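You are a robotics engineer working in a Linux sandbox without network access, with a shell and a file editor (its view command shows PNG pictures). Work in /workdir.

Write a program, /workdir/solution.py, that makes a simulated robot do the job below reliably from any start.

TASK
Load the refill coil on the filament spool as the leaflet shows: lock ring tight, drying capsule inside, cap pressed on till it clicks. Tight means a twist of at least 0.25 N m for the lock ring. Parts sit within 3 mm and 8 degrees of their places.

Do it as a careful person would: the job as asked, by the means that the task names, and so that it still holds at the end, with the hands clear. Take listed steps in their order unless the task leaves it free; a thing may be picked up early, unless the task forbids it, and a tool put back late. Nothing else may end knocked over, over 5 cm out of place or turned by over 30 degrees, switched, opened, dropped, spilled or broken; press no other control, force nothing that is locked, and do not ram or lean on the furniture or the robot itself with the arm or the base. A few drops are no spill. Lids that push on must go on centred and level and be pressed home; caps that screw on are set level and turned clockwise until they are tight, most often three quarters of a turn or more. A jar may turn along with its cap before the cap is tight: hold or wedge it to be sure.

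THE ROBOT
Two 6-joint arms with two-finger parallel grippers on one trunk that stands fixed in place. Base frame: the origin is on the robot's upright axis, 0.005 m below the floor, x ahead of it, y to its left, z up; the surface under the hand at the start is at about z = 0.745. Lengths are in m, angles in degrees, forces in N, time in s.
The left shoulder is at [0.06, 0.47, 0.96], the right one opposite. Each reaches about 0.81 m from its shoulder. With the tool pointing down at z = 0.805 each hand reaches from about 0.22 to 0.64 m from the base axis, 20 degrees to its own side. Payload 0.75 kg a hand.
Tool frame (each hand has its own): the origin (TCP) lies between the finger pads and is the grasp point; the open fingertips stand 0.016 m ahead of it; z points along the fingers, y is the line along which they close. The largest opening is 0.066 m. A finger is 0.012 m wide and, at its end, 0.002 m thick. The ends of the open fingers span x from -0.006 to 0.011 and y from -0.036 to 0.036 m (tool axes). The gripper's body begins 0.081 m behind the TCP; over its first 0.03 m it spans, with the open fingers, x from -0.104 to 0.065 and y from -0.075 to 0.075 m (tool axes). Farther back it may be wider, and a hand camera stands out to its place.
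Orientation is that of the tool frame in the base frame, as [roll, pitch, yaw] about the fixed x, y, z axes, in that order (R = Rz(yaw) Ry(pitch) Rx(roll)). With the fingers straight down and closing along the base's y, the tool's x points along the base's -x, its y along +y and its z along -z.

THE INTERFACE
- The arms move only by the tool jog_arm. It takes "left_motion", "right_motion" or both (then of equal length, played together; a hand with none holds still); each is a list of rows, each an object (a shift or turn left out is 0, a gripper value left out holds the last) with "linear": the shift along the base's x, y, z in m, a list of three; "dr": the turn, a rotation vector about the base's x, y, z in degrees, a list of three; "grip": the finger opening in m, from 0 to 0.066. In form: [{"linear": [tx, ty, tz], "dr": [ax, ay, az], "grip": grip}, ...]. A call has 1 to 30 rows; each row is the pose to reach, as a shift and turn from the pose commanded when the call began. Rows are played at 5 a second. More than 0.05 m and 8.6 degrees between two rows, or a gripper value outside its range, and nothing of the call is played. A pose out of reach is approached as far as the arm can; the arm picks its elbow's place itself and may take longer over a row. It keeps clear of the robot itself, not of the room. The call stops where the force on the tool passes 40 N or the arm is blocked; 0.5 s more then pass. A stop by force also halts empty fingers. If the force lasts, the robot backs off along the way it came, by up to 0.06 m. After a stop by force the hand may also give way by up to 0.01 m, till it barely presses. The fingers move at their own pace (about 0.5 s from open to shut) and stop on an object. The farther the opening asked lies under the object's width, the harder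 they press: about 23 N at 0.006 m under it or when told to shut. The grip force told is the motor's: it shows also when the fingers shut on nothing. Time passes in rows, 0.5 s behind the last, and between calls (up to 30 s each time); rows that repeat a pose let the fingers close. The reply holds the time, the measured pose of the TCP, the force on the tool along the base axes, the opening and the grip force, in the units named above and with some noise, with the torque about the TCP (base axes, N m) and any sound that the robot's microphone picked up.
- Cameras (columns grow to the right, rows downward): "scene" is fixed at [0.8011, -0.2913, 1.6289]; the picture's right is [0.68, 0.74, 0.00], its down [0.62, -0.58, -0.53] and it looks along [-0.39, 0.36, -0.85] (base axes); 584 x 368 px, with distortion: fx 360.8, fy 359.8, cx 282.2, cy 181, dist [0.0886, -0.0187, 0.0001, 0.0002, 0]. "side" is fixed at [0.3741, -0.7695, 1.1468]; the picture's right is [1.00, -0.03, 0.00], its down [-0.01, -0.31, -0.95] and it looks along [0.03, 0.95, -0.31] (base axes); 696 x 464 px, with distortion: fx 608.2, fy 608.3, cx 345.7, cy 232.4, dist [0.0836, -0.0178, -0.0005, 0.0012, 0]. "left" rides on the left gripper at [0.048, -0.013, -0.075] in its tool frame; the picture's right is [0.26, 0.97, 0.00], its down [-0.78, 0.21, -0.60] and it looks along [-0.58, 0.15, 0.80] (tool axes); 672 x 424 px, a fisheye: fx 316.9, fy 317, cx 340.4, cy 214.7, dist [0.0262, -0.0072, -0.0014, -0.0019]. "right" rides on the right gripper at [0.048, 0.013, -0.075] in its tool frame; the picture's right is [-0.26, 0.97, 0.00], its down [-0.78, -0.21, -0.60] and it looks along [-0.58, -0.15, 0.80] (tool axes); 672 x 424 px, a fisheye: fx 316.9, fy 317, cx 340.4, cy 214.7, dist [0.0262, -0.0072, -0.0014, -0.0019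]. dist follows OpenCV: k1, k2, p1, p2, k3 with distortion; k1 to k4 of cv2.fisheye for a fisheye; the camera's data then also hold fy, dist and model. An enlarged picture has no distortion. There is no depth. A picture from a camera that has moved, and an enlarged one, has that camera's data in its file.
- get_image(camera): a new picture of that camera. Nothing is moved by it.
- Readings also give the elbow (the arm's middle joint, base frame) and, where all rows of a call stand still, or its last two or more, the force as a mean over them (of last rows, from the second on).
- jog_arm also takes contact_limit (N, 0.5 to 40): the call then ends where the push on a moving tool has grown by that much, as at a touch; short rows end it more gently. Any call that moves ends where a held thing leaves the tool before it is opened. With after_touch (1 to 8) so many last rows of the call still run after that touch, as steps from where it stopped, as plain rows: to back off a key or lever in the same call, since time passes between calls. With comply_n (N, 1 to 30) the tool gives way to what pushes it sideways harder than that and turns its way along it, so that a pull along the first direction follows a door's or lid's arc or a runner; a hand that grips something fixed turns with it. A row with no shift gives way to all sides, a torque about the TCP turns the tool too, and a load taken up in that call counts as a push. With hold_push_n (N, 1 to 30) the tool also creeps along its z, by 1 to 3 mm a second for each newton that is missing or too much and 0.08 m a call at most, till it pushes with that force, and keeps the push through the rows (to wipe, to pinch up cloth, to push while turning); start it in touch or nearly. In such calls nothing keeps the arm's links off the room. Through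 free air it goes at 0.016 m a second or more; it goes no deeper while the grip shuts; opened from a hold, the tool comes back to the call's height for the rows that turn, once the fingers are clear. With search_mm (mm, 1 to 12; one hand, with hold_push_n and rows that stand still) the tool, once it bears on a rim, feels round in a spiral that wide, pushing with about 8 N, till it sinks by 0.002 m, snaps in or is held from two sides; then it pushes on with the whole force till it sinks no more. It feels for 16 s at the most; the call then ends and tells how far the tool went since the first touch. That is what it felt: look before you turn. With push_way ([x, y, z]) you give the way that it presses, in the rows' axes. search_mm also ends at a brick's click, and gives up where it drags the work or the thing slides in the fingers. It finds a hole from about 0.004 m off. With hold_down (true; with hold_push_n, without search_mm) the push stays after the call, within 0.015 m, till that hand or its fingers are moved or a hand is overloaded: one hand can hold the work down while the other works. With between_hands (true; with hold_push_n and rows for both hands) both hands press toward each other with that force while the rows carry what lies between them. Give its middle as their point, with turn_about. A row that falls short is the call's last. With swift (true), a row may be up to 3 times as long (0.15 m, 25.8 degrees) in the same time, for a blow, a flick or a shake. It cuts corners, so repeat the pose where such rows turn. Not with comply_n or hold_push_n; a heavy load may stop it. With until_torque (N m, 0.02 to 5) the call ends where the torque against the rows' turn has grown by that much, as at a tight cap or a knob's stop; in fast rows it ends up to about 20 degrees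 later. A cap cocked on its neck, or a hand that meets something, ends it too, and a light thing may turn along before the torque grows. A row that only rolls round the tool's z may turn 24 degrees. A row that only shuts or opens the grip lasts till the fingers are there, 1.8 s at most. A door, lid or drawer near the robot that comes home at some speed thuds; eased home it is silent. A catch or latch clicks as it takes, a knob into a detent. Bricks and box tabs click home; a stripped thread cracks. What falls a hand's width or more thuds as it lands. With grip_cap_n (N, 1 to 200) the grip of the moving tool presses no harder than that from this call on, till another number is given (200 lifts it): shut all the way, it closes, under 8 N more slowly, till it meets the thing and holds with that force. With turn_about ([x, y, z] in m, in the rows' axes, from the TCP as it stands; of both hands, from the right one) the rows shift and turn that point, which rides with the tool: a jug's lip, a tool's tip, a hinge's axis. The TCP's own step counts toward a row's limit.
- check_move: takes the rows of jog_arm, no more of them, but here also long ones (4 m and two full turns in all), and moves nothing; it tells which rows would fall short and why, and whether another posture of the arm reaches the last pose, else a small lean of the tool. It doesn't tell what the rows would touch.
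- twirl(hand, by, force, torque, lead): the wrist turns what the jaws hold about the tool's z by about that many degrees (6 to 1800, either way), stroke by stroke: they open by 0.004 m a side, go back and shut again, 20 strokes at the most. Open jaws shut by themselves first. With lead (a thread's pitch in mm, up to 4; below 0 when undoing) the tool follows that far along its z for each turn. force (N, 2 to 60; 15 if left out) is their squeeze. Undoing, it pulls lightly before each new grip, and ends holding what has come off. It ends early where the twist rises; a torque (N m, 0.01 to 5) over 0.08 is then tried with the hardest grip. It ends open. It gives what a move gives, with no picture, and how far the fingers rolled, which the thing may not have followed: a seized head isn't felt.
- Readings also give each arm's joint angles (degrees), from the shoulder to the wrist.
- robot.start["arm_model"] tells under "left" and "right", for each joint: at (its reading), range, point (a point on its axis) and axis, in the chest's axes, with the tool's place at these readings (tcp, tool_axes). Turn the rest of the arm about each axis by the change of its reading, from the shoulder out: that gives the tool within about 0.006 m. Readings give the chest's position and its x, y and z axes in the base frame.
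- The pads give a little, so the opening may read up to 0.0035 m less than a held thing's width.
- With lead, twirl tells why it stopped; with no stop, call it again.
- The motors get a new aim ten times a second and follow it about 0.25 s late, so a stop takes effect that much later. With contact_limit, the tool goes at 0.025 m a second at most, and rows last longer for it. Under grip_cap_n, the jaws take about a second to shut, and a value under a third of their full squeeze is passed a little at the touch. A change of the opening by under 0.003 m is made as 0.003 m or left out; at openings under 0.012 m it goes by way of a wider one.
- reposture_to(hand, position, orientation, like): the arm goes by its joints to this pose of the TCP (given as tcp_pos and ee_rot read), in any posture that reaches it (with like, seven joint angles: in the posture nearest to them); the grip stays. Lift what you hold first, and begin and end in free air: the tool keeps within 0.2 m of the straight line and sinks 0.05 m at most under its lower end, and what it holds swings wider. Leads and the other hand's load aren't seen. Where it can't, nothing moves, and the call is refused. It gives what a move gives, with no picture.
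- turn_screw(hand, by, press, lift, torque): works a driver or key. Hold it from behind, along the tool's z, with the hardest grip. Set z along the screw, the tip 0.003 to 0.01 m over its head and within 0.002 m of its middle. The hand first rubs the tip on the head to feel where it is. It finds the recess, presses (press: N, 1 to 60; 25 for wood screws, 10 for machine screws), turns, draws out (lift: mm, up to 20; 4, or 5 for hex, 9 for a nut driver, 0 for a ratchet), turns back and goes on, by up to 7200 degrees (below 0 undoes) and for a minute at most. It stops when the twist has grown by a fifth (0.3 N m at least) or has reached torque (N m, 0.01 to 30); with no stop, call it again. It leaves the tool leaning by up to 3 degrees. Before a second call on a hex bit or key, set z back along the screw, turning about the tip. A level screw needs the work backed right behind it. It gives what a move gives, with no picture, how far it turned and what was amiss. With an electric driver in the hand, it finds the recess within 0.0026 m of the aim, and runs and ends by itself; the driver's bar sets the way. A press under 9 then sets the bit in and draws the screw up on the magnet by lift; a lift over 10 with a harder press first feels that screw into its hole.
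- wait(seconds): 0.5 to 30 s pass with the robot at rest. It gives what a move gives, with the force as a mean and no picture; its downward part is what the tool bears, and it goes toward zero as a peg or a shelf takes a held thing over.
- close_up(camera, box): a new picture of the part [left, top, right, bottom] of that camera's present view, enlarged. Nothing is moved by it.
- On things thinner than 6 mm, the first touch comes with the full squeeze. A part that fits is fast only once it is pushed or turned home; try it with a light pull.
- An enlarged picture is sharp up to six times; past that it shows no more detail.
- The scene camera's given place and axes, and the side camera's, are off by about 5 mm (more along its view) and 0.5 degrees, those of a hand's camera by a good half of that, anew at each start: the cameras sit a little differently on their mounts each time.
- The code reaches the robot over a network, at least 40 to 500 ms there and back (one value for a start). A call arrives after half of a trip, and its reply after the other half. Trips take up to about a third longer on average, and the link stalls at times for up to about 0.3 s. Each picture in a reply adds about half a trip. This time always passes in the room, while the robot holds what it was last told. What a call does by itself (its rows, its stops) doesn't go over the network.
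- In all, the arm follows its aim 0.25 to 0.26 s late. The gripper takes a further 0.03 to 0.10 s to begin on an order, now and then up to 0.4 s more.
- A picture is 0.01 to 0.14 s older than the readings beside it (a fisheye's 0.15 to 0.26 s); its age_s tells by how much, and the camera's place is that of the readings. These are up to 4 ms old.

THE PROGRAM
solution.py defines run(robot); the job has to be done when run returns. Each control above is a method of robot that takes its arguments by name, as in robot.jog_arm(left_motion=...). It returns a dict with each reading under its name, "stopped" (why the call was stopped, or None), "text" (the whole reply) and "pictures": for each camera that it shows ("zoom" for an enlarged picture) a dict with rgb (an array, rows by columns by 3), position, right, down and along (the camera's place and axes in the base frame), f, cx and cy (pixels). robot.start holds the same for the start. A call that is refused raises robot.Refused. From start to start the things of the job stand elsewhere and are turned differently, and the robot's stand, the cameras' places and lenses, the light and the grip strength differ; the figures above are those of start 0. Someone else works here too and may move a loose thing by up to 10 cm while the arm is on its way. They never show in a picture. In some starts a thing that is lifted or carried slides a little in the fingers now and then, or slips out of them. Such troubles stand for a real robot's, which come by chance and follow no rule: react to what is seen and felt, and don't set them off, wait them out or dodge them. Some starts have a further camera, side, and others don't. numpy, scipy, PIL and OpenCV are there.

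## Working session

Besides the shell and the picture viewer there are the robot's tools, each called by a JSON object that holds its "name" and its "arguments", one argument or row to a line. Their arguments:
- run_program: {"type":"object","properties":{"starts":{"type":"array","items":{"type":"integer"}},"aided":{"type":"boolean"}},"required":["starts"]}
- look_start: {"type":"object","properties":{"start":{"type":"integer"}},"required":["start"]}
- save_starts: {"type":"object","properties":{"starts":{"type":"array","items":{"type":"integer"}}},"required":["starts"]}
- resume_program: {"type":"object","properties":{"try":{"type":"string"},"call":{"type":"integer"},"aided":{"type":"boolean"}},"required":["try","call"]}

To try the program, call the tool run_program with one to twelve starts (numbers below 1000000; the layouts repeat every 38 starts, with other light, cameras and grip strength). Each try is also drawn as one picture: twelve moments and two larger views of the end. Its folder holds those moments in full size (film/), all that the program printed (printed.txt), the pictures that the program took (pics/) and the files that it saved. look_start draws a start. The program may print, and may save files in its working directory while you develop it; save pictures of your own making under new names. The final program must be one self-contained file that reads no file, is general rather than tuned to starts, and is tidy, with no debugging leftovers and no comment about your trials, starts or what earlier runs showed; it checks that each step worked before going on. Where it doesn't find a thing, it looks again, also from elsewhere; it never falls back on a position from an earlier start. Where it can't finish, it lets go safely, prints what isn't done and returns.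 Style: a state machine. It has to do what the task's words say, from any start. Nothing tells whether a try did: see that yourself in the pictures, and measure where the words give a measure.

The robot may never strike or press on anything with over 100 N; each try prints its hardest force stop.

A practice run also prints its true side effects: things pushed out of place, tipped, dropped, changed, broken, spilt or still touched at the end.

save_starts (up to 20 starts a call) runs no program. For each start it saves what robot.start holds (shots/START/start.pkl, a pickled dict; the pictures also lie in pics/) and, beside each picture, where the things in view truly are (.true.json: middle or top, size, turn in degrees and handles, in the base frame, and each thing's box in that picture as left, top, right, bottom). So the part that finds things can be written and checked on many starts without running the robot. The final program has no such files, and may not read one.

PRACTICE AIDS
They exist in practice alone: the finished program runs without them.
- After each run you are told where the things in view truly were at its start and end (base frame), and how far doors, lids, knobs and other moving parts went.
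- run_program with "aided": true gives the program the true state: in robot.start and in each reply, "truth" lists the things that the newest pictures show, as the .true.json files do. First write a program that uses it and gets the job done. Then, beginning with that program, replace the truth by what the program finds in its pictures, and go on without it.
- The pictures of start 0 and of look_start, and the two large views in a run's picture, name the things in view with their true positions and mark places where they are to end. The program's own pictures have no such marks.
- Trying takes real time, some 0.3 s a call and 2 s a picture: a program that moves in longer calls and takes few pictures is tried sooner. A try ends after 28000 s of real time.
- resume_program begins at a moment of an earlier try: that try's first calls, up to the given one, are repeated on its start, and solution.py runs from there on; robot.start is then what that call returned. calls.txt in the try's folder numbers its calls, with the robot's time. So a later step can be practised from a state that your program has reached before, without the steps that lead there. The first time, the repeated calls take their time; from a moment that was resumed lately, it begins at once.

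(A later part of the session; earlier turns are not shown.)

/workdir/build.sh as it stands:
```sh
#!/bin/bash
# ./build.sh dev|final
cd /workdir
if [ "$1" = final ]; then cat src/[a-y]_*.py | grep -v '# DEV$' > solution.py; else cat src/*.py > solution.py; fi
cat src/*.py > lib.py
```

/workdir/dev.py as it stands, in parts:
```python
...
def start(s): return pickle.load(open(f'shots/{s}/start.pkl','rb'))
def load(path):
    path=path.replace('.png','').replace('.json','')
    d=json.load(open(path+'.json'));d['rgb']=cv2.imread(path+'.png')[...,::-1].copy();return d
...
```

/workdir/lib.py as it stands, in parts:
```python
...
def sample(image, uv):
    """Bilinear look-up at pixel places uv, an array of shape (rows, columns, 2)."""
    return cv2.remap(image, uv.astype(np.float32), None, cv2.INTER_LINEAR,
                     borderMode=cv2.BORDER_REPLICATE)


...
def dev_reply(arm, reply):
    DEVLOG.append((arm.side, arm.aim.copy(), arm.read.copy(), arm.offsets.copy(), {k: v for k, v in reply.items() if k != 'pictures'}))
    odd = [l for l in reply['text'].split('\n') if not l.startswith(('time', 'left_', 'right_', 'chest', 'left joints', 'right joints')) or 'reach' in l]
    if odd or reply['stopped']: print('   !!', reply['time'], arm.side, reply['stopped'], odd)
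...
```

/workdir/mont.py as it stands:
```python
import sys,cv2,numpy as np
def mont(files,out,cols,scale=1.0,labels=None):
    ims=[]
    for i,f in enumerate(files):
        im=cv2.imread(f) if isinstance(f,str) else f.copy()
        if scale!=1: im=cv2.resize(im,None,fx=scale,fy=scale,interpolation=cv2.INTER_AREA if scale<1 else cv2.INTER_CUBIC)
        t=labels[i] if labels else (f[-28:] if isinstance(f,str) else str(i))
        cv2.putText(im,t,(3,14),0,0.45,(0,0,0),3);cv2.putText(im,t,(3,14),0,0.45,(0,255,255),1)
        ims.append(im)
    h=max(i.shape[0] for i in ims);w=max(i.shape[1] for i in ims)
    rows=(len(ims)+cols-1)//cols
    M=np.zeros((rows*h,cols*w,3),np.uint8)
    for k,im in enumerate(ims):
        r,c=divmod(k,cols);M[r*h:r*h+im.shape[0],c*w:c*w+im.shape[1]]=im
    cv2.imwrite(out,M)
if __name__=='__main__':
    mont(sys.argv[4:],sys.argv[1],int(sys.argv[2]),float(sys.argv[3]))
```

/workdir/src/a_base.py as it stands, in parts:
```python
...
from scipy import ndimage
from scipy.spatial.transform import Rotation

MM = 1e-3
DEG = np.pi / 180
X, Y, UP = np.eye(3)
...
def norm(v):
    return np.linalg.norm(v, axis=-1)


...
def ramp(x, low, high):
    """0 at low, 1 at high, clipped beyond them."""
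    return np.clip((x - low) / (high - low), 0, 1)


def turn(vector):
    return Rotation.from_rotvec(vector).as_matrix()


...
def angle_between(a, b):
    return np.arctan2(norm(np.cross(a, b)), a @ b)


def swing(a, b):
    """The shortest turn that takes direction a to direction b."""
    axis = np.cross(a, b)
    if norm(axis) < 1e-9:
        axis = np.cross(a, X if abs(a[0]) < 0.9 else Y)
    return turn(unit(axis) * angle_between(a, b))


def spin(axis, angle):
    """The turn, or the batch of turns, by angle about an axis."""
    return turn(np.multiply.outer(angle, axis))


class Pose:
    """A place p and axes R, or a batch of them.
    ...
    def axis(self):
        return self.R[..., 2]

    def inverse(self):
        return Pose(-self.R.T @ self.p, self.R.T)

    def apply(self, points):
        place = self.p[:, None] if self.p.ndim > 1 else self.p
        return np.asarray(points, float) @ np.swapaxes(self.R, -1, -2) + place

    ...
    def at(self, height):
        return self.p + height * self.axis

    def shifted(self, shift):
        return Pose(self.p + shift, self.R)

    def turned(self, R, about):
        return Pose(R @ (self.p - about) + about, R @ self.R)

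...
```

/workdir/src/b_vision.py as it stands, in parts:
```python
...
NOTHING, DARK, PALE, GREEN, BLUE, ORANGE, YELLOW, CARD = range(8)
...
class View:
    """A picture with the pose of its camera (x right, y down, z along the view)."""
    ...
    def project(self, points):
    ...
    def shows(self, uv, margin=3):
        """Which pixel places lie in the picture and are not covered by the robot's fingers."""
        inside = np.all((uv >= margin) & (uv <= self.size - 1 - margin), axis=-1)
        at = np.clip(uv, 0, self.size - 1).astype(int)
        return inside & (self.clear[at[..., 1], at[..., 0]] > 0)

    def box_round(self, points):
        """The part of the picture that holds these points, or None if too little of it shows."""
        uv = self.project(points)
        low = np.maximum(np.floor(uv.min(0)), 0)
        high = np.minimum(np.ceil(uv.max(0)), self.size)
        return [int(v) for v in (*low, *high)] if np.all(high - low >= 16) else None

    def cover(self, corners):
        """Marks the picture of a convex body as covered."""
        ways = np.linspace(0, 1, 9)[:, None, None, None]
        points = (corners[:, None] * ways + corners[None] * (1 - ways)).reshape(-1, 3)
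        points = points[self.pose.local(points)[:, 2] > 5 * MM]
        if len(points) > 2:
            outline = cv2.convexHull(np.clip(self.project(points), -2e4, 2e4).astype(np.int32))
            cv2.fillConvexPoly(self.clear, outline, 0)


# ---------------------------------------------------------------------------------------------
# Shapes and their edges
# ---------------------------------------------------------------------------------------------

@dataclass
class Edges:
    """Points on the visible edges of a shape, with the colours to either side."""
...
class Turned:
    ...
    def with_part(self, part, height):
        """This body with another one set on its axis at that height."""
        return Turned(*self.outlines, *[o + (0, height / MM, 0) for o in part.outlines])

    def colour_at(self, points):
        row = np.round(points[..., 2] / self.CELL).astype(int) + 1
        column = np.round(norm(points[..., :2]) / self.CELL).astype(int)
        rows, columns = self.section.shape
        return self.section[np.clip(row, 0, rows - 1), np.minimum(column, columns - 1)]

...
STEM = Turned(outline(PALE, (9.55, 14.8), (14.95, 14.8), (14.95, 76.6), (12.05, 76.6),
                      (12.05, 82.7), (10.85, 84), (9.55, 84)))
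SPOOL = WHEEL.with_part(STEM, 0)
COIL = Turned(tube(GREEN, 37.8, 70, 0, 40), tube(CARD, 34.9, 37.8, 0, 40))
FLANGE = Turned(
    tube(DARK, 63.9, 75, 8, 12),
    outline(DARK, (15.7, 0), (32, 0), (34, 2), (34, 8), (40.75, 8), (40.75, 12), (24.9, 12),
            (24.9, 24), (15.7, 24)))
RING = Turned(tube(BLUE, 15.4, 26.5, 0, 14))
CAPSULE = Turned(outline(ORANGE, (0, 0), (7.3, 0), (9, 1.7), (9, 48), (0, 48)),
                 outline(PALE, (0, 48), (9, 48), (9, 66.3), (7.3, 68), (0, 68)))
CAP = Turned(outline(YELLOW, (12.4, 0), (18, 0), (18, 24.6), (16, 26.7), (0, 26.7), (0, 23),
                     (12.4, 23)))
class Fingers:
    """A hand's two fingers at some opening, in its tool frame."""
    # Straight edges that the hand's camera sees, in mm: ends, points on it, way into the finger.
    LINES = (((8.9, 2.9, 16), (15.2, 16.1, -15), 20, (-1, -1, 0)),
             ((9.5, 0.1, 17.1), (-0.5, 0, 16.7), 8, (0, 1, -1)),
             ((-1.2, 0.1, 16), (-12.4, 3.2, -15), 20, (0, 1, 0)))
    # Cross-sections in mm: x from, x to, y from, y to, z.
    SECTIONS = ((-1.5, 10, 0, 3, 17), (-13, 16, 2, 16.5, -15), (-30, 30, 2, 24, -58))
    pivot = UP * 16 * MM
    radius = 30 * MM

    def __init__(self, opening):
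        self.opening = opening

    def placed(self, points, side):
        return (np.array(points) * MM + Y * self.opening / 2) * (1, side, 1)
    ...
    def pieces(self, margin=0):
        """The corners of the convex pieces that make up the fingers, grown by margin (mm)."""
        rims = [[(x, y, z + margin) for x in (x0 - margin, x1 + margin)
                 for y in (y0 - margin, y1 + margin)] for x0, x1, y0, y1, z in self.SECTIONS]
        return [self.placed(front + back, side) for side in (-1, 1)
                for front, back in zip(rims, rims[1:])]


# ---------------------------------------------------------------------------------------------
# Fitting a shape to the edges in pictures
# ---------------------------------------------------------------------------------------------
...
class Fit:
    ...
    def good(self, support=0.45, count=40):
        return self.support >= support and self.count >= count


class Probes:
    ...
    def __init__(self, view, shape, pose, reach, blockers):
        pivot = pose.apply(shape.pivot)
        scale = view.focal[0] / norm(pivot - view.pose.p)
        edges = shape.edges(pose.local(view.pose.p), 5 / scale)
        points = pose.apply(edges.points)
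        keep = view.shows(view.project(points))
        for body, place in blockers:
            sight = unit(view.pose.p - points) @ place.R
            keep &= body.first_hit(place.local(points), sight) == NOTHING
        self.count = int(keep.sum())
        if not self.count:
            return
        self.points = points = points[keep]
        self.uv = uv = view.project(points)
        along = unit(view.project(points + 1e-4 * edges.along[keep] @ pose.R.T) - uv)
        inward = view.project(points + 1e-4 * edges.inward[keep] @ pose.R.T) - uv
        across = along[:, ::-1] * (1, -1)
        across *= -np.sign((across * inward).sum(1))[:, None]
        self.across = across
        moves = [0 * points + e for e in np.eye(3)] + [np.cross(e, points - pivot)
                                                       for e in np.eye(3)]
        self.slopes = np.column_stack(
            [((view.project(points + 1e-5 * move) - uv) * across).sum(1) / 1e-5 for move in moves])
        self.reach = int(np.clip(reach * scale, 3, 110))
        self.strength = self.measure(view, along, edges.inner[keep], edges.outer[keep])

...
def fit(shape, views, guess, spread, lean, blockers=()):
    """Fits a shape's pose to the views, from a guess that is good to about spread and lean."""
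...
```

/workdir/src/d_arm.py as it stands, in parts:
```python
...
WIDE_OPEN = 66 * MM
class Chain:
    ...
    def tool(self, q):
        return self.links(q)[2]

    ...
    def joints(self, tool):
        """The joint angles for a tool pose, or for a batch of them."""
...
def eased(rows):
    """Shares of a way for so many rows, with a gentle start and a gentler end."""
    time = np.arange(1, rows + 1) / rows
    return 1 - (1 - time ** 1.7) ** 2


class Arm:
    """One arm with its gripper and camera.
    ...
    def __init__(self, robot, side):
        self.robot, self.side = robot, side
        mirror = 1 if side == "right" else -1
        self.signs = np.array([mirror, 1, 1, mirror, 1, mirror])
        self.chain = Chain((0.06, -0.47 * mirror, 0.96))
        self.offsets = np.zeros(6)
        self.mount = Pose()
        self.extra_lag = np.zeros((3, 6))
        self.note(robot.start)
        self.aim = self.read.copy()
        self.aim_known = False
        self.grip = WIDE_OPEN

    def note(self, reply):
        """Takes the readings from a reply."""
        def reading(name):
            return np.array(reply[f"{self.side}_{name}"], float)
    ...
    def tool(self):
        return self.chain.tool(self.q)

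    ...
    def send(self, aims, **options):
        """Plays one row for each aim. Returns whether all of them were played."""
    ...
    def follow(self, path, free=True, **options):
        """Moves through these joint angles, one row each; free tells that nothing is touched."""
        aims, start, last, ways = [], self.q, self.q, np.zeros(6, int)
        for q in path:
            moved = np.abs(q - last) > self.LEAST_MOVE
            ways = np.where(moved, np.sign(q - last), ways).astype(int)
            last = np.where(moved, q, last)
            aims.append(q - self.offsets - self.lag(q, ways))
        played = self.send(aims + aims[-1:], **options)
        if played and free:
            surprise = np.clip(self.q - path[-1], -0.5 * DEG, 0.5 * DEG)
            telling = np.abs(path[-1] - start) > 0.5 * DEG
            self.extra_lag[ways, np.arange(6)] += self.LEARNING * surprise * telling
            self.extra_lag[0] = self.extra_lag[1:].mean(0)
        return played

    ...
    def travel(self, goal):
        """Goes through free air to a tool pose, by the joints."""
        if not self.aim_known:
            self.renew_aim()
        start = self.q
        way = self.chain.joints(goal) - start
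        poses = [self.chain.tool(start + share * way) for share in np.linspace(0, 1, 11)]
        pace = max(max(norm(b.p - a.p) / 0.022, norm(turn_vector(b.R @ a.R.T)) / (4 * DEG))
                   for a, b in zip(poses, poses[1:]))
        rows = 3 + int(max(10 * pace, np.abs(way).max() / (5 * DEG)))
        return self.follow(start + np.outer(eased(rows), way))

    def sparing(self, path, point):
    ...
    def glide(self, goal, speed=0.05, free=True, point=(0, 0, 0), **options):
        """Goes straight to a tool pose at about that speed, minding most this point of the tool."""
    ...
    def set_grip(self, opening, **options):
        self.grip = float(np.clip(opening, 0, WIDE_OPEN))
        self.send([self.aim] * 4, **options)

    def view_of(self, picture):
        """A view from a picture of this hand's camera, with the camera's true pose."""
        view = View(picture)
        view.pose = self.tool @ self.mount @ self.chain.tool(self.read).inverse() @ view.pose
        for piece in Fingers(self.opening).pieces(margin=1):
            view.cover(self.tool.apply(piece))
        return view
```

View /workdir/tmp/m1.png

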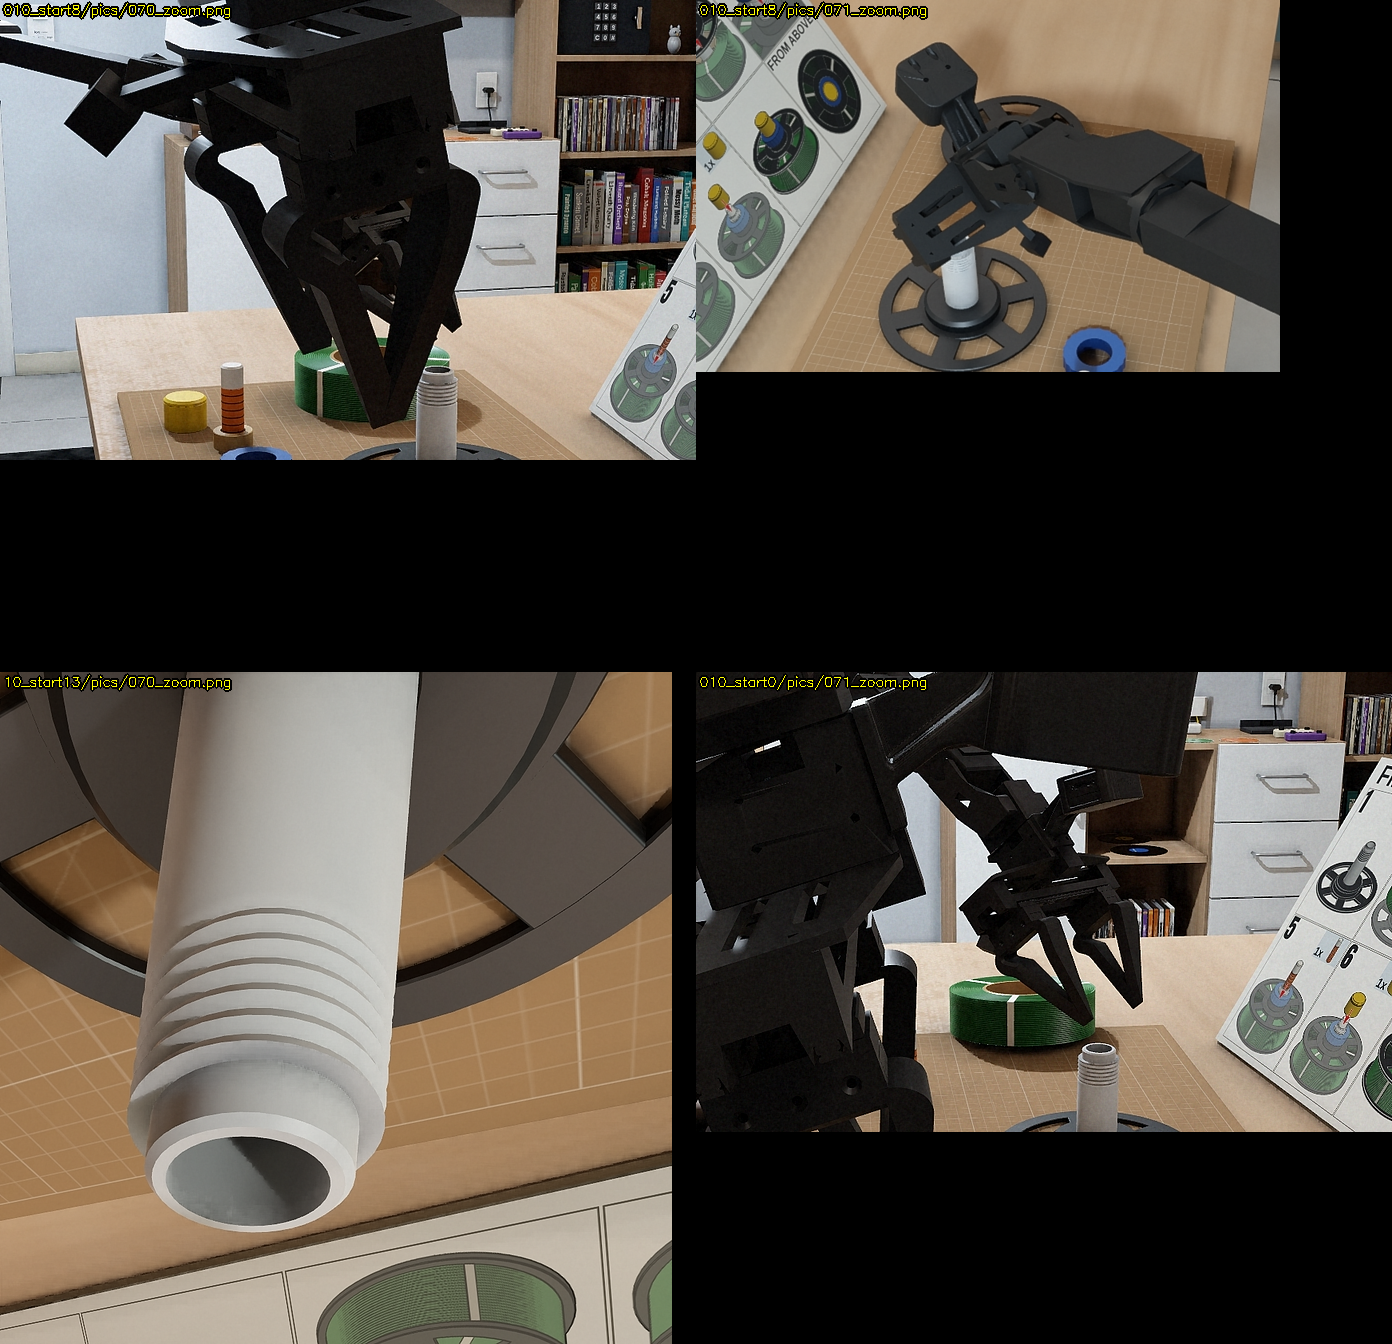

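```bash
cd /workdir && python3 - <<'E'
s=open('src/d_arm.py').read()
s=s.replace("played = self.send(aims + aims[-1:], **options)","played = self.send(aims + 2 * aims[-1:], **options)")
s=s.replace('''        self.grip = WIDE_OPEN

''','''        self.grip = WIDE_OPEN
        self.camera = View(robot.start["pictures"][side])
        self.camera.pose = self.tool.inverse() @ self.camera.pose

''',1)
s=s.replace('''        return self.follow(start + np.outer(eased(rows), way))
''','''        path = start + np.outer(eased(rows), way)
        for q in path:
            place = self.chain.tool(q).p
            dip = max(0, min(poses[0].p[2], goal.p[2]) - place[2])
            q[1] -= dip / norm((place - self.chain.shoulder)[:2])
        return self.follow(path)
''').replace('"""Goes through free air to a tool pose, by the joints."""','"""Goes through free air to a tool pose, by the joints, never lower than either end."""')
a=s.index('    def view_of')
s=s[:a]+'''    def look(self, at=None):
        """A view from the hand's camera: the whole one, or a close one of these points."""
        box = None if at is None else self.camera.box_round((self.tool @ self.mount).local(at))
        view = take_picture(self.robot, self.side, box)
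        view.pose = self.tool @ self.mount @ self.chain.tool(self.read).inverse() @ view.pose
        self.hide_fingers(view)
        return view

    def hide_fingers(self, view):
        for piece in Fingers(self.opening).pieces(margin=1):
            view.cover(self.tool.apply(piece))


'''
open('src/d_arm.py','w').write(s)
s=open('src/b_vision.py').read()
s=s.replace('''            cv2.fillConvexPoly(self.clear, outline, 0)

''','''            cv2.fillConvexPoly(self.clear, outline, 0)


def take_picture(robot, camera, box=None):
    if box is None:
        return View(robot.get_image(camera=camera)["pictures"][camera])
    return View(robot.close_up(camera=camera, box=box)["pictures"]["zoom"])

''',1)
s=s.replace('''        """The part of the picture that holds these points, or None if too little of it shows."""
        uv = self.project(points)
        low = np.maximum(np.floor(uv.min(0)), 0)
        high = np.minimum(np.ceil(uv.max(0)), self.size)
        return [int(v) for v in (*low, *high)] if np.all(high - low >= 16) else None
''','''        """The part of the picture that holds these points, if it is worth enlarging."""
        uv = self.project(points)
        low = np.maximum(np.floor(uv.min(0)), 0)
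        high = np.minimum(np.ceil(uv.max(0)), self.size)
        worth = np.all(high - low >= 16) and np.all(high - low <= self.size[1])
        return [int(v) for v in (*low, *high)] if worth else None
''')
s=s.replace('''    def colour_at(self, points):''','''    def hull(self, margin=0):
        """Points on the two rims of a cylinder round the body."""
        out = spin(UP, np.arange(12) * 30 * DEG)[..., 0] * (self.radius + margin)
        return np.vstack([out + UP * (self.bottom - margin), out + UP * (self.height + margin)])

    def colour_at(self, points):''')
open('src/b_vision.py','w').write(s)
E
cat > src/e_plan.py <<'E'
# ---------------------------------------------------------------------------------------------
# The parts, and how to take hold of them
# ---------------------------------------------------------------------------------------------

PINCH = np.array([4.5, 0, 11]) * MM     # the point of the tool that a part is gripped at
SPINS = np.arange(0, 360, 10) * DEG


@dataclass(eq=False)
class Part:
    """A part that goes on the spool. Heights on the spool are those of the part's foot."""
    name: str
    shape: Turned
    colour: int
    width: float            # between the fingers
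    grip_height: float
    entry: float            # height at which it meets its close fit
    seat: float
    grip_offset: float = 0  # from its axis, if it is gripped by its wall
    reversible: bool = False
    pose: Pose = None

    def grasp(self, tilt, side=1):
        """The tool's pose in the part's frame, its fingers leaning by tilt from the axis."""
        R = spin(Y, np.pi - tilt)
        return Pose(side * self.grip_offset * Y + self.grip_height * UP - R @ PINCH, R)

    @property
    def opening(self):
        return min(self.width + (10 if self.grip_offset else 22) * MM, WIDE_OPEN)


def parts_in_order():
    return [
        Part("refill coil", COIL, GREEN, 35 * MM, 26 * MM, 15 * MM, 4 * MM, 52.5 * MM, True),
        Part("spool flange", FLANGE, DARK, 50 * MM, 21.5 * MM, 76.6 * MM, 36 * MM),
        Part("lock ring", RING, BLUE, 54 * MM, 9.5 * MM, 76.6 * MM, 60 * MM, reversible=True),
        Part("drying capsule", CAPSULE, ORANGE, 18 * MM, 58 * MM, 84 * MM, 38 * MM),
        Part("stem cap", CAP, YELLOW, 36 * MM, 15 * MM, 84 * MM, 77 * MM)]


def spun(pose, grasp, angles=SPINS):
    """The tool poses for a grasp of a part, all round the part's axis."""
    return pose @ Pose(np.zeros(np.shape(angles) + (3,)), spin(UP, angles)) @ grasp


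def grid(*spans):
    return np.stack(np.meshgrid(*spans, indexing="ij"), -1).reshape(-1, len(spans))


# Points on the gripper's rail, its camera, the block on its back and the wrist, in the tool frame.
GRIPPER_BODY = MM * np.vstack([
    grid((-35, 0, 35), range(-75, 76, 15), (-76, -111)),
    grid((42, 65), (-25, -12, 0, 12, 25), (-68, -95)),
    grid((-70, -125), (-25, 25), (-90, -150)),
    grid((-45, 40), (-40, 0, 40), (-150, -200))])


def hand_points(opening):
    shares = np.linspace(0, 1, 4)[:, None, None]
    fingers = [(piece[:4] * shares + piece[4:] * (1 - shares)).reshape(-1, 3)
               for piece in Fingers(opening).pieces()]
    return np.vstack([GRIPPER_BODY, *fingers])


@dataclass
class Obstacle:
    """A cylinder to keep clear of."""
    pose: Pose
    radius: float
    height: float

    def distance(self, points):
        local = self.pose.local(points)
        aside = norm(local[..., :2]) - self.radius
        beyond = np.abs(local[..., 2] - self.height / 2) - self.height / 2
        return np.hypot(np.maximum(aside, 0), np.maximum(beyond, 0))


@dataclass
class Transfer:
    """How an arm takes a part and where it sets it down."""
    cost: float
    arm: Arm
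    grasp: Pose
    pick: Pose      # of the tool
    place: Pose     # of the tool
    target: Pose    # of the part


class Planner:
    """Chooses the hand, the grasp and the places to look from."""

    def __init__(self, bench):
        self.bench = bench

    @staticmethod
    def strain(arm, tools):
        """The cost of each of these tool poses for the arm's joints."""
        q = arm.chain.joints(tools)
        room = arm.chain.room(q)
        cost = ramp(room, 15 * DEG, 0) ** 2 + 0.08 * (q[..., 3] ** 2 + q[..., 5] ** 2)
        return np.where(room > 0, cost, np.inf)

    def crowding(self, tools, opening, taken=None):
        """The cost of each of these tool poses for coming near to other things."""
        points = tools.apply(hand_points(opening))
        gap = points[..., :len(GRIPPER_BODY), 2].min(-1) - self.bench.level
        for obstacle in self.bench.obstacles(taken):
            gap = np.minimum(gap, obstacle.distance(points).min(-1))
        cost = ramp(gap, 25 * MM, 0) ** 2 + 3 * ramp(gap, 8 * MM, 0)
        return np.where(gap > 2 * MM, cost, np.inf)

    def best_spin(self, arm, part, pose, grasp):
        """The cheapest tool pose for coming down on the part, or with it, and its cost."""
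        tools = spun(pose, grasp)
        lift = UP * (self.bench.carry_level - pose.apply(part.shape.hull())[:, 2].min())
        cost = self.strain(arm, tools) + self.strain(arm, tools.shifted(lift))
        open_to = np.isfinite(cost)
        if open_to.any():
            cost[open_to] += self.crowding(tools[open_to], part.opening, part)
        return cost.min(), tools[cost.argmin()]

    def transfer(self, part, source, target):
        """The best way to take a part from one pose to another in one grasp, if there is any."""
        options = []
        for arm in self.bench.arms:
            for tilt in np.arange(20, 51, 5) * DEG:
                for side in (1, -1) if part.grip_offset else (1,):
                    grasp = part.grasp(tilt, side)
                    pick_cost, pick = self.best_spin(arm, part, source, grasp)
                    place_cost, place = self.best_spin(arm, part, target, grasp)
                    cost = pick_cost + place_cost + 2 * (tilt - 25 * DEG) ** 2
                    if np.isfinite(cost):
                        options.append(Transfer(cost, arm, grasp, pick, place, target))
        return min(options, key=lambda option: option.cost, default=None)

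    def viewpoint(self, arm, target, back, up, tilt, yaw=0):
        """A tool pose for looking at a place on the board, as near to the given one as may be."""
        away = target - arm.chain.shoulder
        tilts, yaws, backs = grid(np.arange(0, 51, 5) * DEG, np.arange(-70, 71, 10) * DEG,
                                  back + np.arange(0, 0.31, 0.02)).T
        heading = spin(UP, np.arctan2(away[1], away[0]) + yaws)
        tools = Pose(target + UP * up - backs[:, None] * heading[..., 0],
                     heading @ spin(Y, np.pi - tilts))
        cost = (self.strain(arm, tools) + 3 * (tilts - tilt) ** 2 + 3 * (yaws - yaw) ** 2
                + 8 * (backs - back))
        return tools[cost.argmin()] if np.isfinite(cost.min()) else None


E
cat > src/f_bench.py <<'E'
# ---------------------------------------------------------------------------------------------
# What is known of the bench
# ---------------------------------------------------------------------------------------------

class Bench:
    """The spool, the parts and the arms, and the looks that keep their poses up to date."""

    def __init__(self, robot):
        self.robot = robot
        self.arms = [Arm(robot, "left"), Arm(robot, "right")]
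        self.parts = parts_in_order()
        self.mounted = []
        self.spool = None
        self.sightings = []

    @property
    def level(self):
        """The height of the board."""
        return self.spool.p[2]

    @property
    def top(self):
        """How high the spool is with all that is on it."""
        return max([SPOOL.height] + [part.seat + part.shape.height for part in self.mounted])

    @property
    def carry_level(self):
        return self.level + self.top + 20 * MM

    def other(self, arm):
        return self.arms[1 - self.arms.index(arm)]

    def on_spool(self, height):
        return self.spool.shifted(UP * height)

    def stack(self):
        """The shape of the spool with all that is on it."""
        shape = SPOOL
        for part in self.mounted:
            shape = shape.with_part(part.shape, part.seat)
        return shape

    def obstacles(self, taken=None):
        found = [Obstacle(part.pose, part.shape.radius, part.shape.height) for part in self.parts
                 if part is not taken and part.pose is not None and part not in self.mounted]
        wheel = max([4 * MM] + [48 * MM for part in self.mounted[:2]])
        found.append(Obstacle(self.spool, SPOOL.radius, wheel - 10 * MM))
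        found.append(Obstacle(self.spool, STEM.radius, STEM.height - 10 * MM))
        return found

    def find_fingers(self, arm, views):
        """Measures how the camera sits on the hand, from views given in the tool frame."""
        found = fit(Fingers(arm.opening), views, Pose(), 2.5 * MM, 0.3 * DEG)
        dev_fit("fingers", views, found)  # DEV
        if found.good():
            arm.mount = Pose(Fingers.pivot - found.pose.apply(Fingers.pivot))
        return found.good()

    def sight_spool(self, arm, view, spread):
        """Measures the bare spool with a hand's camera and learns from it about the arm."""
        rough = fit(SPOOL, [view], self.spool, spread, 6 * spread)
        dev_fit("spool", [view], rough)  # DEV
        if not rough.good(0.55):
            return False
        views = [arm.look(rough.pose.apply(shape.hull(5 * MM))) for shape in (SPOOL, STEM)]
        found = fit(SPOOL, views, rough.pose, 1.5 * MM, 0.7 * DEG)
        dev_fit("spool", views, found)  # DEV
        if not found.good(0.55):
            return False
        self.sightings.append((arm, arm.read, (arm.tool @ arm.mount).inverse() @ found.pose))
        return True

    def calibrate(self, surveyed):
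        """Finds the joints' offsets and the spool's place that agree best with all sightings."""
        doubt = np.r_[[8 * MM] * 3, np.tile(np.array([2, 1, 1, 4, 2, 3, 0.3, 0.3, 0.3]) * DEG, 2)]
        tips = [arm.mount.apply(Fingers.pivot) for arm in self.arms]

        def misses(x):
            self.spool = surveyed.shifted(x[:3] * doubt[:3])
            for arm, tip, values in zip(self.arms, tips, (x * doubt)[3:].reshape(2, 9)):
                R = turn(values[6:])
                arm.offsets, arm.mount = values[:6], Pose(tip - R @ Fingers.pivot, R)
            found = [x]
            for arm, read, seen in self.sightings:
                pose = arm.chain.tool(read + arm.offsets) @ arm.mount @ seen
                found += [(pose.at(0.06) - self.spool.at(0.06)) / (0.5 * MM),
                          pose.axis[:2] / (0.2 * DEG)]
            return np.concatenate(found)

        left = misses(least_squares(misses, np.zeros(len(doubt)), loss="soft_l1", f_scale=2).x)
        dev_log("calib", self.spool.p / MM, [a.offsets / DEG for a in self.arms], left[21:].std())  # DEV

    def anchored(self, arm, points, blockers=(), holder=None):
        """A view of these points by the spool, its pose put right by how the spool shows in it."""
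        view = arm.look(points)
        if holder is not None:
            holder.hide_fingers(view)
        blockers = [*blockers, *[(part.shape, part.pose) for part in self.mounted]]
        found = fit(STEM, [view], self.spool, 1.2 * MM, 0.1 * DEG, blockers)
        dev_fit("anchor", [view], found, self.spool)  # DEV
        if found.good(0.4, 25):
            view.pose = self.spool @ found.pose.inverse() @ view.pose
        return view

    def see_on_spool(self, part, guess, spread, lean, holder=None):
        """Measures a part over or on the spool, with both hands' cameras."""
        points = np.vstack([guess.apply(part.shape.hull(4 * MM)),
                            self.spool.apply(STEM.hull(4 * MM))[12:],
                            self.on_spool(-0.03).apply(STEM.hull(4 * MM))[12:]])
        views = [self.anchored(arm, points, [(part.shape, guess)], holder) for arm in self.arms]
        found = fit(part.shape, views, guess, spread, lean, [(self.stack(), self.spool)])
        dev_fit(part.name + " on spool", views, found, self.spool)  # DEV
        return found

    def see(self, arm, part, guess, spread, lean):
        """Measures a part with one hand's camera."""
        view = arm.look(guess.apply(part.shape.hull(3 * spread)))
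        blockers = [(other.shape, other.pose) for other in self.parts
                    if other is not part and other.pose is not None]
        found = fit(part.shape, [view], guess, spread, lean, blockers)
        dev_fit(part.name, [view], found, guess)  # DEV
        return found


E
cat > src/z_dev.py <<'E'
import pickle
np.set_printoptions(precision=2, suppress=True, linewidth=200)
DEVLOG = []
DEV = {'n': 0, 'truth': {}, 'calls': 0, 'lines': []}
def dev_log(*a): DEV['lines'].append('%3d ' % DEV['calls'] + ' '.join(str(round(x, 3)) if isinstance(x, float) else str(x) for x in a))
def dev_reply(arm, reply):
    DEVLOG.append((arm.side, arm.aim.copy(), arm.read.copy(), arm.offsets.copy(), {k: v for k, v in reply.items() if k != 'pictures'}, DEV['calls']))
    odd = [l for l in reply['text'].split('\n') if not l.startswith(('time', 'left_', 'right_', 'chest', 'left joints', 'right joints')) or 'reach' in l]
    if odd or reply['stopped']: dev_log('   !!', reply['time'], arm.side, reply['stopped'], odd)
def dev_fit(name, views, f, ref=None):
    ims = []
    for view in views:
        im = np.clip(view.rgb[..., ::-1], 0, 255).astype(np.uint8).copy()
        e = cv2.morphologyEx(view.clear, cv2.MORPH_GRADIENT, np.ones((2, 2), np.uint8)); im[e > 0] = (255, 255, 0)
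        if hasattr(f, 'debug'):
            probes, found, off, pred = f.debug; a = 0
            for p in probes:
                if p.view is view:
                    for uv, ac, ok, m in zip(p.uv, p.across, found[a:], pred[a:]):
                        cv2.circle(im, tuple(np.round((uv + ac * m) * 8).astype(int)), 12, (0, 255, 0) if ok else (255, 0, 255), -1, cv2.LINE_AA, 3)
                a += p.count
        ims.append(np.pad(im, ((0, max(v.rgb.shape[0] for v in views) - len(im)), (0, 0), (0, 0))))
    DEV['n'] += 1
    cv2.imwrite('f%03d.jpg' % DEV['n'], np.hstack(ims))
    t = DEV['truth'].get(name.replace(' on spool', ''))
    dev_log('  f%03d' % DEV['n'], name, 'sup %.2f n %d err %.2f/%.2f' % (f.support, f.count, f.error / MM, f.lean_error / DEG), 'p', (f.pose.p - (0 if ref is None else ref.p)) / MM, 'lean', f.pose.axis[:2] / DEG,
            *(('T', t['centre'], t['tilt'], t['yaw']) if t else ()))
class Spy:
    def __init__(s, robot): s.robot = robot; s.start = robot.start; s.Refused = robot.Refused
    def __getattr__(s, name):
        def call(**kw):
            DEV['calls'] += 1
            r = getattr(s.robot, name)(**kw)
            for t in r.get('truth') or []: DEV['truth'][t['name']] = t
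            return r
        return call
def dev_run(body, robot):
    import traceback
    try: body(Spy(robot))
    except Exception: dev_log(traceback.format_exc()); print(traceback.format_exc()[-600:])
    open('log.txt', 'w').write('\n'.join(DEV['lines']) + '\n'); pickle.dump(DEVLOG, open('log.pkl', 'wb'))
E
cat > src/zz_exp.py <<'E'
def run(robot): dev_run(body,robot)
def body(robot):
    T={t['name']:t for t in robot.start['truth']}
    B=Bench(robot);P=Planner(B)
    sv=B.spool=Pose(np.array(T['spool half']['centre'])-SPOOL.pivot)
    for p in B.parts: p.pose=Pose(np.array(T[p.name]['centre'])-p.shape.pivot)
    def park(arm): arm.travel(Pose(arm.chain.shoulder+[0.3,0,0.02],spin(Y,np.pi-15*DEG)))
    for arm in B.arms: park(arm)
    for arm in B.arms:
        fv=[]
        for k,(back,up,tilt,yaw) in enumerate(((0.15,0.2,10,0),(0.1,0.15,30,-40),(0.1,0.15,30,40),(0.04,0.13,35,0))):
            arm.travel(P.viewpoint(arm,B.spool.p,back,up,tilt*DEG,yaw*DEG))
            v=arm.look();B.sight_spool(arm,v,(15 if k==0 else 8)*MM)
            v.pose=(arm.tool@arm.mount).inverse()@v.pose;v.clear[:]=1;fv.append(v)
            if k==3: B.find_fingers(arm,fv)
            B.calibrate(sv)
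        park(arm)
    def state(arm,tag,goal): dev_log('  ',tag,'miss',(arm.tool.p-goal.p)/MM,'F',arm.force,'T',arm.torque,'w',arm.opening/MM)
    for part in B.parts[:3]:
        tr=P.transfer(part,part.pose,B.on_spool(part.seat));arm=tr.arm;other=B.other(arm)
        dev_log('==',part.name,arm.side,tr.cost,'tilt',angle_between(tr.grasp.axis,-UP)/DEG,arm.chain.joints(tr.pick)/DEG,arm.chain.joints(tr.place)/DEG)
        def grasp_pose():
            ts=spun(part.pose,tr.grasp,np.arange(360)*DEG);return ts[np.einsum('nij,ij->n',ts.R,tr.pick.R).argmax()]
        arm.grip=part.opening
        arm.travel(tr.pick.shifted(-0.1*tr.pick.axis*(1,1,0)+UP*(B.level+0.135-tr.pick.p[2])))
        part.pose=B.see(arm,part,part.pose,8*MM,8*DEG).pose
        arm.glide(grasp_pose().shifted(UP*0.035),0.1)
        part.pose=B.see(arm,part,part.pose,2*MM,2*DEG).pose
        g=grasp_pose();arm.glide(g.shifted(UP*5*MM));state(arm,'above',g);arm.glide(g,0.02,free=False);state(arm,'at',g)
        held=arm.tool.inverse()@part.pose
        arm.set_grip(0);state(arm,'shut',g)
        arm.glide(arm.tool.shifted(UP*(B.carry_level-part.pose.p[2])),0.08);state(arm,'lift',g)
        f=B.see(arm,part,arm.tool@held,2*MM,4*DEG);held=arm.tool.inverse()@f.pose
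        def tool_for(h):
            now=tr.place@held
            return Pose(B.spool.at(h),swing(now.axis,UP)@now.R)@held.inverse()
        arm.travel(tool_for(B.top+0.02))
        other.travel(P.viewpoint(other,B.spool.p,0.15,0.135,45*DEG))
        for h in sorted({B.top+0.008,B.top+0.003,part.entry+0.004,part.entry-0.006,part.seat},reverse=True):
            if part.name=='lock ring' and h<0.07: h=0.066
            g=tool_for(h);arm.glide(g,0.03,free=h>B.top,point=held.p);state(arm,'h%.0f'%(h/MM),g)
            f=B.see_on_spool(part,arm.tool@held,1.5*MM,2*DEG,arm);held=arm.tool.inverse()@f.pose
        if part.name=='lock ring':
            for k in range(3):
                g0=g;g=g.turned(spin(UP,-15*DEG),B.spool.p);arm.glide(g,0.03,free=False);state(arm,'turn',g)
                f=B.see_on_spool(part,arm.tool@held,1.5*MM,2*DEG,arm);held=arm.tool.inverse()@f.pose
        arm.set_grip(part.opening);state(arm,'open',g)
        arm.glide(arm.tool.shifted(UP*(B.level+0.125-arm.tool.p[2])),0.08)
        f=B.see_on_spool(part,f.pose,2*MM,2*DEG,arm);part.pose=f.pose;B.mounted.append(part)
        park(other);park(arm)
E
sed -i 's/^from scipy.spatial/from scipy.optimize import least_squares\nfrom scipy.spatial/' src/a_base.py
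sed -i 's/^        self.count = int(keep.sum())$/&\n        self.view = view  # DEV/' src/b_vision.py
./build.sh dev; python3 -c "import lib"
```

```text
(no output)
```

{"name": "run_program", "arguments": {
  "starts": [23],
  "aided": true
}}

```text
start 23: the program ran to its end; ended at 83 s after 40 calls; force stops 0; side effects: none; picture: runs/011_start23/film.png
truly, at the start (base frame, m): refill coil middle [0.49, 0.237, 0.768], turned -176.0 degrees; spool flange middle [0.505, -0.222, 0.76], turned -87.0 degrees; drying capsule middle [0.369, 0.045, 0.782], turned 81.0 degrees; lock ring middle [0.367, -0.025, 0.755], turned 111.0 degrees; stem cap middle [0.277, -0.125, 0.76], turned 113.0 degrees; spool half middle [0.493, -0.027, 0.79], turned -87.0 degrees; work board middle [0.448, -0.03, 0.751], turned -87.0 degrees
truly, at the end (base frame, m): refill coil middle [0.49, 0.237, 0.768], turned -176.0 degrees; spool flange middle [0.505, -0.222, 0.76], turned -87.0 degrees; drying capsule middle [0.369, 0.045, 0.782], turned 81.0 degrees; lock ring middle [0.367, -0.025, 0.755], turned 111.0 degrees; stem cap middle [0.277, -0.125, 0.76], turned 113.0 degrees
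Traceback (most recent call last):
  File "solution.py", line 1027, in dev_run
    try: body(Spy(robot))
         ~~~~^^^^^^^^^^^^
  File "solution.py", line 1049, in body
    tr=P.transfer(part,part.pose,B.on_spool(part.seat));arm=tr.arm;other=B.other(arm)
                                                            ^^^^^^
AttributeError: 'NoneType' object has no attribute 'arm'
```

```bash
cd /workdir && cat $(ls -d runs/* | tail -1)/log.txt | cut -c1-190
```

```text
  6   f001 spool sup 0.77 n 405 err 0.61/0.28 p [485.    -9.16 737.93] lean [ 3.24 -1.34]
  8   f002 spool sup 0.73 n 1631 err 0.09/0.02 p [485.74  -9.67 737.48] lean [ 2.76 -1.07]
  8 calib [494.08 -26.22 749.5 ] [array([-0.98, -0.26, -0.33,  1.24, -1.99,  0.63]), array([0., 0., 0., 0., 0., 0.])] 0.049
 10   f003 spool sup 0.75 n 496 err 0.33/0.20 p [495.8  -27.45 750.22] lean [ 0.16 -0.23]
 12   f004 spool sup 0.77 n 1625 err 0.07/0.03 p [495.96 -27.73 750.33] lean [0.1  0.08]
 12 calib [495.38 -27.65 751.55] [array([-1.  ,  0.02, -1.17,  1.57, -1.33,  1.07]), array([0., 0., 0., 0., 0., 0.])] 0.432
 14   f005 spool sup 0.72 n 477 err 0.34/0.19 p [494.92 -29.62 751.54] lean [0.12 0.19]
 16   f006 spool sup 0.77 n 1622 err 0.07/0.03 p [495.63 -29.62 751.22] lean [-0.32  0.08]
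 16 calib [495.92 -28.37 753.11] [array([-0.95,  0.16, -1.77,  1.46, -0.79,  1.04]), array([0., 0., 0., 0., 0., 0.])] 0.753
 18   f007 spool sup 0.71 n 397 err 0.31/0.14 p [496.81 -30.18 751.5 ] lean [ 0.18 -0.11]
 20   f008 spool sup 0.72 n 1367 err 0.06/0.03 p [497.21 -30.55 751.31] lean [ 0.09 -0.04]
 20   f009 fingers sup 0.82 n 314 err 0.16/0.22 p [ 2.38 -1.    1.12] lean [ 0.04 -0.03]
 20 calib [495.78 -28.13 748.42] [array([-0.99, -0.12, -0.06,  1.51, -2.26,  1.26]), array([0., 0., 0., 0., 0., 0.])] 0.598
 24   f010 spool sup 0.81 n 412 err 0.64/0.25 p [486.73 -23.03 749.39] lean [-2.89  2.87]
 26   f011 spool sup 0.84 n 1854 err 0.09/0.02 p [487.63 -21.76 748.21] lean [-3.12  2.29]
 26 calib [493.91 -29.62 748.24] [array([-1.19, -0.12, -0.02,  1.51, -2.29,  1.26]), array([-2.54,  0.04, -0.08,  3.6 ,  0.41,  1.91])] 0.534
 28   f012 spool sup 0.78 n 509 err 0.35/0.20 p [498.45 -31.81 746.6 ] lean [0.77 1.18]
 30   f013 spool sup 0.77 n 1635 err 0.07/0.03 p [499.77 -31.76 745.79] lean [0.28 1.18]
 30 calib [493.79 -29.87 749.15] [array([-1.21, -0.18, -0.08,  1.51, -2.21,  1.26]), array([-1.55, -0.11, -0.23,  3.32,  0.87,  5.99])] 0.632
 33   f014 spool sup 0.79 n 522 err 0.31/0.17 p [493.68 -30.92 750.19] lean [0.44 0.27]
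 35   f015 spool sup 0.81 n 1710 err 0.06/0.02 p [493.67 -30.14 749.85] lean [ 0.43 -0.18]
 35 calib [494.03 -29.8  750.52] [array([-1.2 , -0.28, -0.16,  1.51, -2.09,  1.26]), array([-1.5 , -0.18, -0.32,  3.23,  0.95,  5.96])] 0.693
 37   f016 spool sup 0.77 n 430 err 0.30/0.12 p [493.7  -28.15 749.12] lean [0.26 0.06]
 39   f017 spool sup 0.81 n 1528 err 0.05/0.02 p [493.7  -28.1  749.31] lean [ 0.16 -0.11]
 39   f018 fingers sup 0.84 n 324 err 0.16/0.22 p [ 0.66  1.3  -0.6 ] lean [0.04 0.03]
 39 calib [493.72 -29.85 748.43] [array([-1.22, -0.13, -0.04,  1.51, -2.27,  1.26]), array([-1.46, -0.39,  0.36,  3.2 ,  0.4 ,  5.43])] 0.615
 40 Traceback (most recent call last):
  File "solution.py", line 1027, in dev_run
    try: body(Spy(robot))
         ~~~~^^^^^^^^^^^^
  File "solution.py", line 1049, in body
    tr=P.transfer(part,part.pose,B.on_spool(part.seat));arm=tr.arm;other=B.other(arm)
                                                            ^^^^^^
AttributeError: 'NoneType' object has no attribute 'arm'
```

```bash
cd /workdir && cp src/zz_exp.py tmp/exp2.py && cat > src/zz_exp.py <<'E'
def run(robot):
    arm=Arm(robot,'right');v=View(robot.start['pictures']['side']);out=[]
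    for yaw in (90,0):
        arm.grip=0.035
        arm.travel(Pose([0.40,-0.25,1.0],spin(UP,yaw*DEG)@spin(Y,np.pi)))
        z=robot.close_up(camera='side',box=v.box_round(arm.tool.at(-0.04)+0.075*np.vstack([np.eye(3),-np.eye(3)])))['pictures']['zoom']
        out.append((z,arm.tool.p,arm.tool.R,arm.opening))
    pickle.dump(out,open('log.pkl','wb'))
E
./build.sh dev
```

```text
(no output)
```

{"name": "run_program", "arguments": {
  "starts": [0],
  "aided": true
}}

```text
start 0: the program ran to its end; ended at 13 s after 5 calls; force stops 0; side effects: none; picture: runs/012_start0/film.png
truly, at the start (base frame, m): refill coil middle [0.446, 0.358, 0.773], turned -12.0 degrees; spool flange middle [0.541, -0.153, 0.765], turned -71.0 degrees; drying capsule middle [0.34, 0.167, 0.787], turned -85.0 degrees; lock ring middle [0.345, 0.047, 0.76], turned -85.0 degrees; stem cap middle [0.325, -0.138, 0.766], turned -12.0 degrees; work board middle [0.439, 0.065, 0.756], turned -85.0 degrees; spool half middle [0.484, 0.068, 0.795], turned -85.0 degrees
truly, at the end (base frame, m): refill coil middle [0.446, 0.358, 0.773], turned -12.0 degrees; spool flange middle [0.541, -0.153, 0.765], turned -71.0 degrees; drying capsule middle [0.34, 0.167, 0.787], turned -85.0 degrees; lock ring middle [0.345, 0.047, 0.76], turned -85.0 degrees; stem cap middle [0.325, -0.138, 0.766], turned -12.0 degrees; work board middle [0.439, 0.065, 0.756], turned -85.0 degrees; spool half middle [0.484, 0.068, 0.795], turned -85.0 degrees
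```

```bash
cd /workdir && python3 - <<'E'
from dev import *
from lib import *
ims=[]
for k,(z,p,R,w) in enumerate(pickle.load(open(sorted(glob.glob('runs/*/log.pkl'))[-1],'rb'))):
    v=View(z);T=Pose(p,R);a,b=np.meshgrid(np.arange(-90,90,.25),np.arange(-115,35,.25))
    P=np.stack([0*a,a,b] if k==0 else [a,0*a-20,b],-1)*MM
    im=sample(v.rgb,v.project(T.apply(P)));im=(255*(im/255)**.4).astype(np.uint8)[...,::-1].copy()
    for x in range(0,720,40): cv2.line(im,(x,0),(x,600),(0,255,255),1);cv2.putText(im,str(x//4-90),(x,12),0,.35,(0,0,255))
    for y in range(20,600,40): cv2.line(im,(0,y),(720,y),(0,255,255),1);cv2.putText(im,str(y//4-115),(0,y),0,.35,(0,0,255))
    ims.append(im);print(w)
cv2.imwrite('tmp/m1.png',np.hstack(ims))
E
```

```text
0.035
0.035
```

View /workdir/tmp/m1.png

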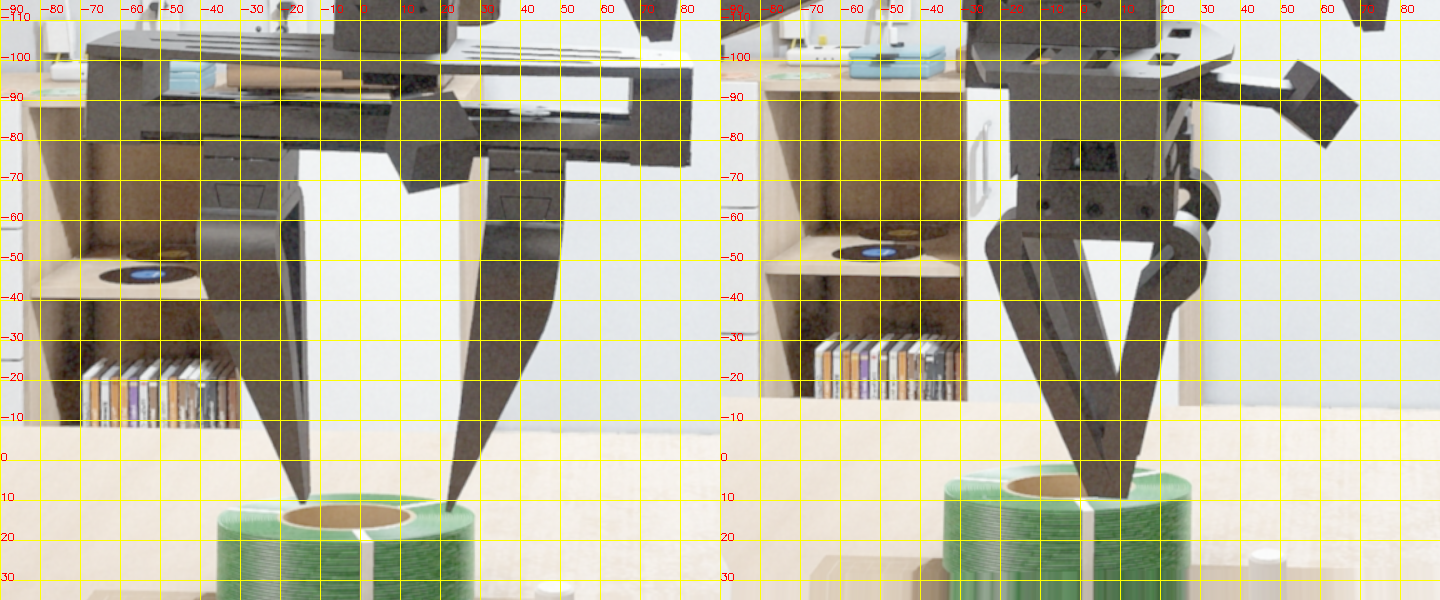

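```bash
cd /workdir && python3 - <<'E'
s=open('src/b_vision.py').read()
s=s.replace("SECTIONS = ((-1.5, 10, 0, 3, 17), (-13, 16, 2, 16.5, -15), (-30, 30, 2, 24, -58))","SECTIONS = ((-1.5, 10, 0, 2.5, 17), (-19, 19, 4, 24, -28), (-27, 28, 5, 28, -43),\n                (-27, 28, 6, 28, -60))")
open('src/b_vision.py','w').write(s)
s=open('src/e_plan.py').read()
s=s.replace("        R = spin(Y, np.pi - tilt)\n","        R = spin(X, -side * WALL_LEAN * bool(self.grip_offset)) @ spin(Y, np.pi - tilt)\n")
s=s.replace("SPINS =","WALL_LEAN = 18 * DEG                    # keeps the finger in the coil's core off the stem\nSPINS =")
s=s.replace("GREEN, 35 * MM, 26 * MM","GREEN, 38 * MM, 29 * MM").replace("52.5 * MM, True","51.5 * MM, True")
s=s.replace("grid((42, 65), (-25, -12, 0, 12, 25), (-68, -95)),","grid((55,), (-24, -12, 0, 12, 24), (-69,)),\n    grid((65,), (-24, -12, 0, 12, 24), (-83,)),").replace("grid((-35, 0, 35), range(-75, 76, 15), (-76, -111))","grid((-28, 0, 28), range(-75, 76, 15), (-74, -111))")
s=s.replace("return np.where(gap > 2 * MM, cost, np.inf)","return np.where(gap > 1 * MM, cost, np.inf)")
open('src/e_plan.py','w').write(s)
E
cp tmp/exp2.py src/zz_exp.py; ./build.sh dev; cat > lg.sh <<'E'
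#!/bin/bash
# lg.sh [start] : log of the latest run of that start
cat $(ls -d /workdir/runs/*_start${1:-*} | tail -1)/log.txt
E
chmod +x lg.sh
```

```text
(no output)
```

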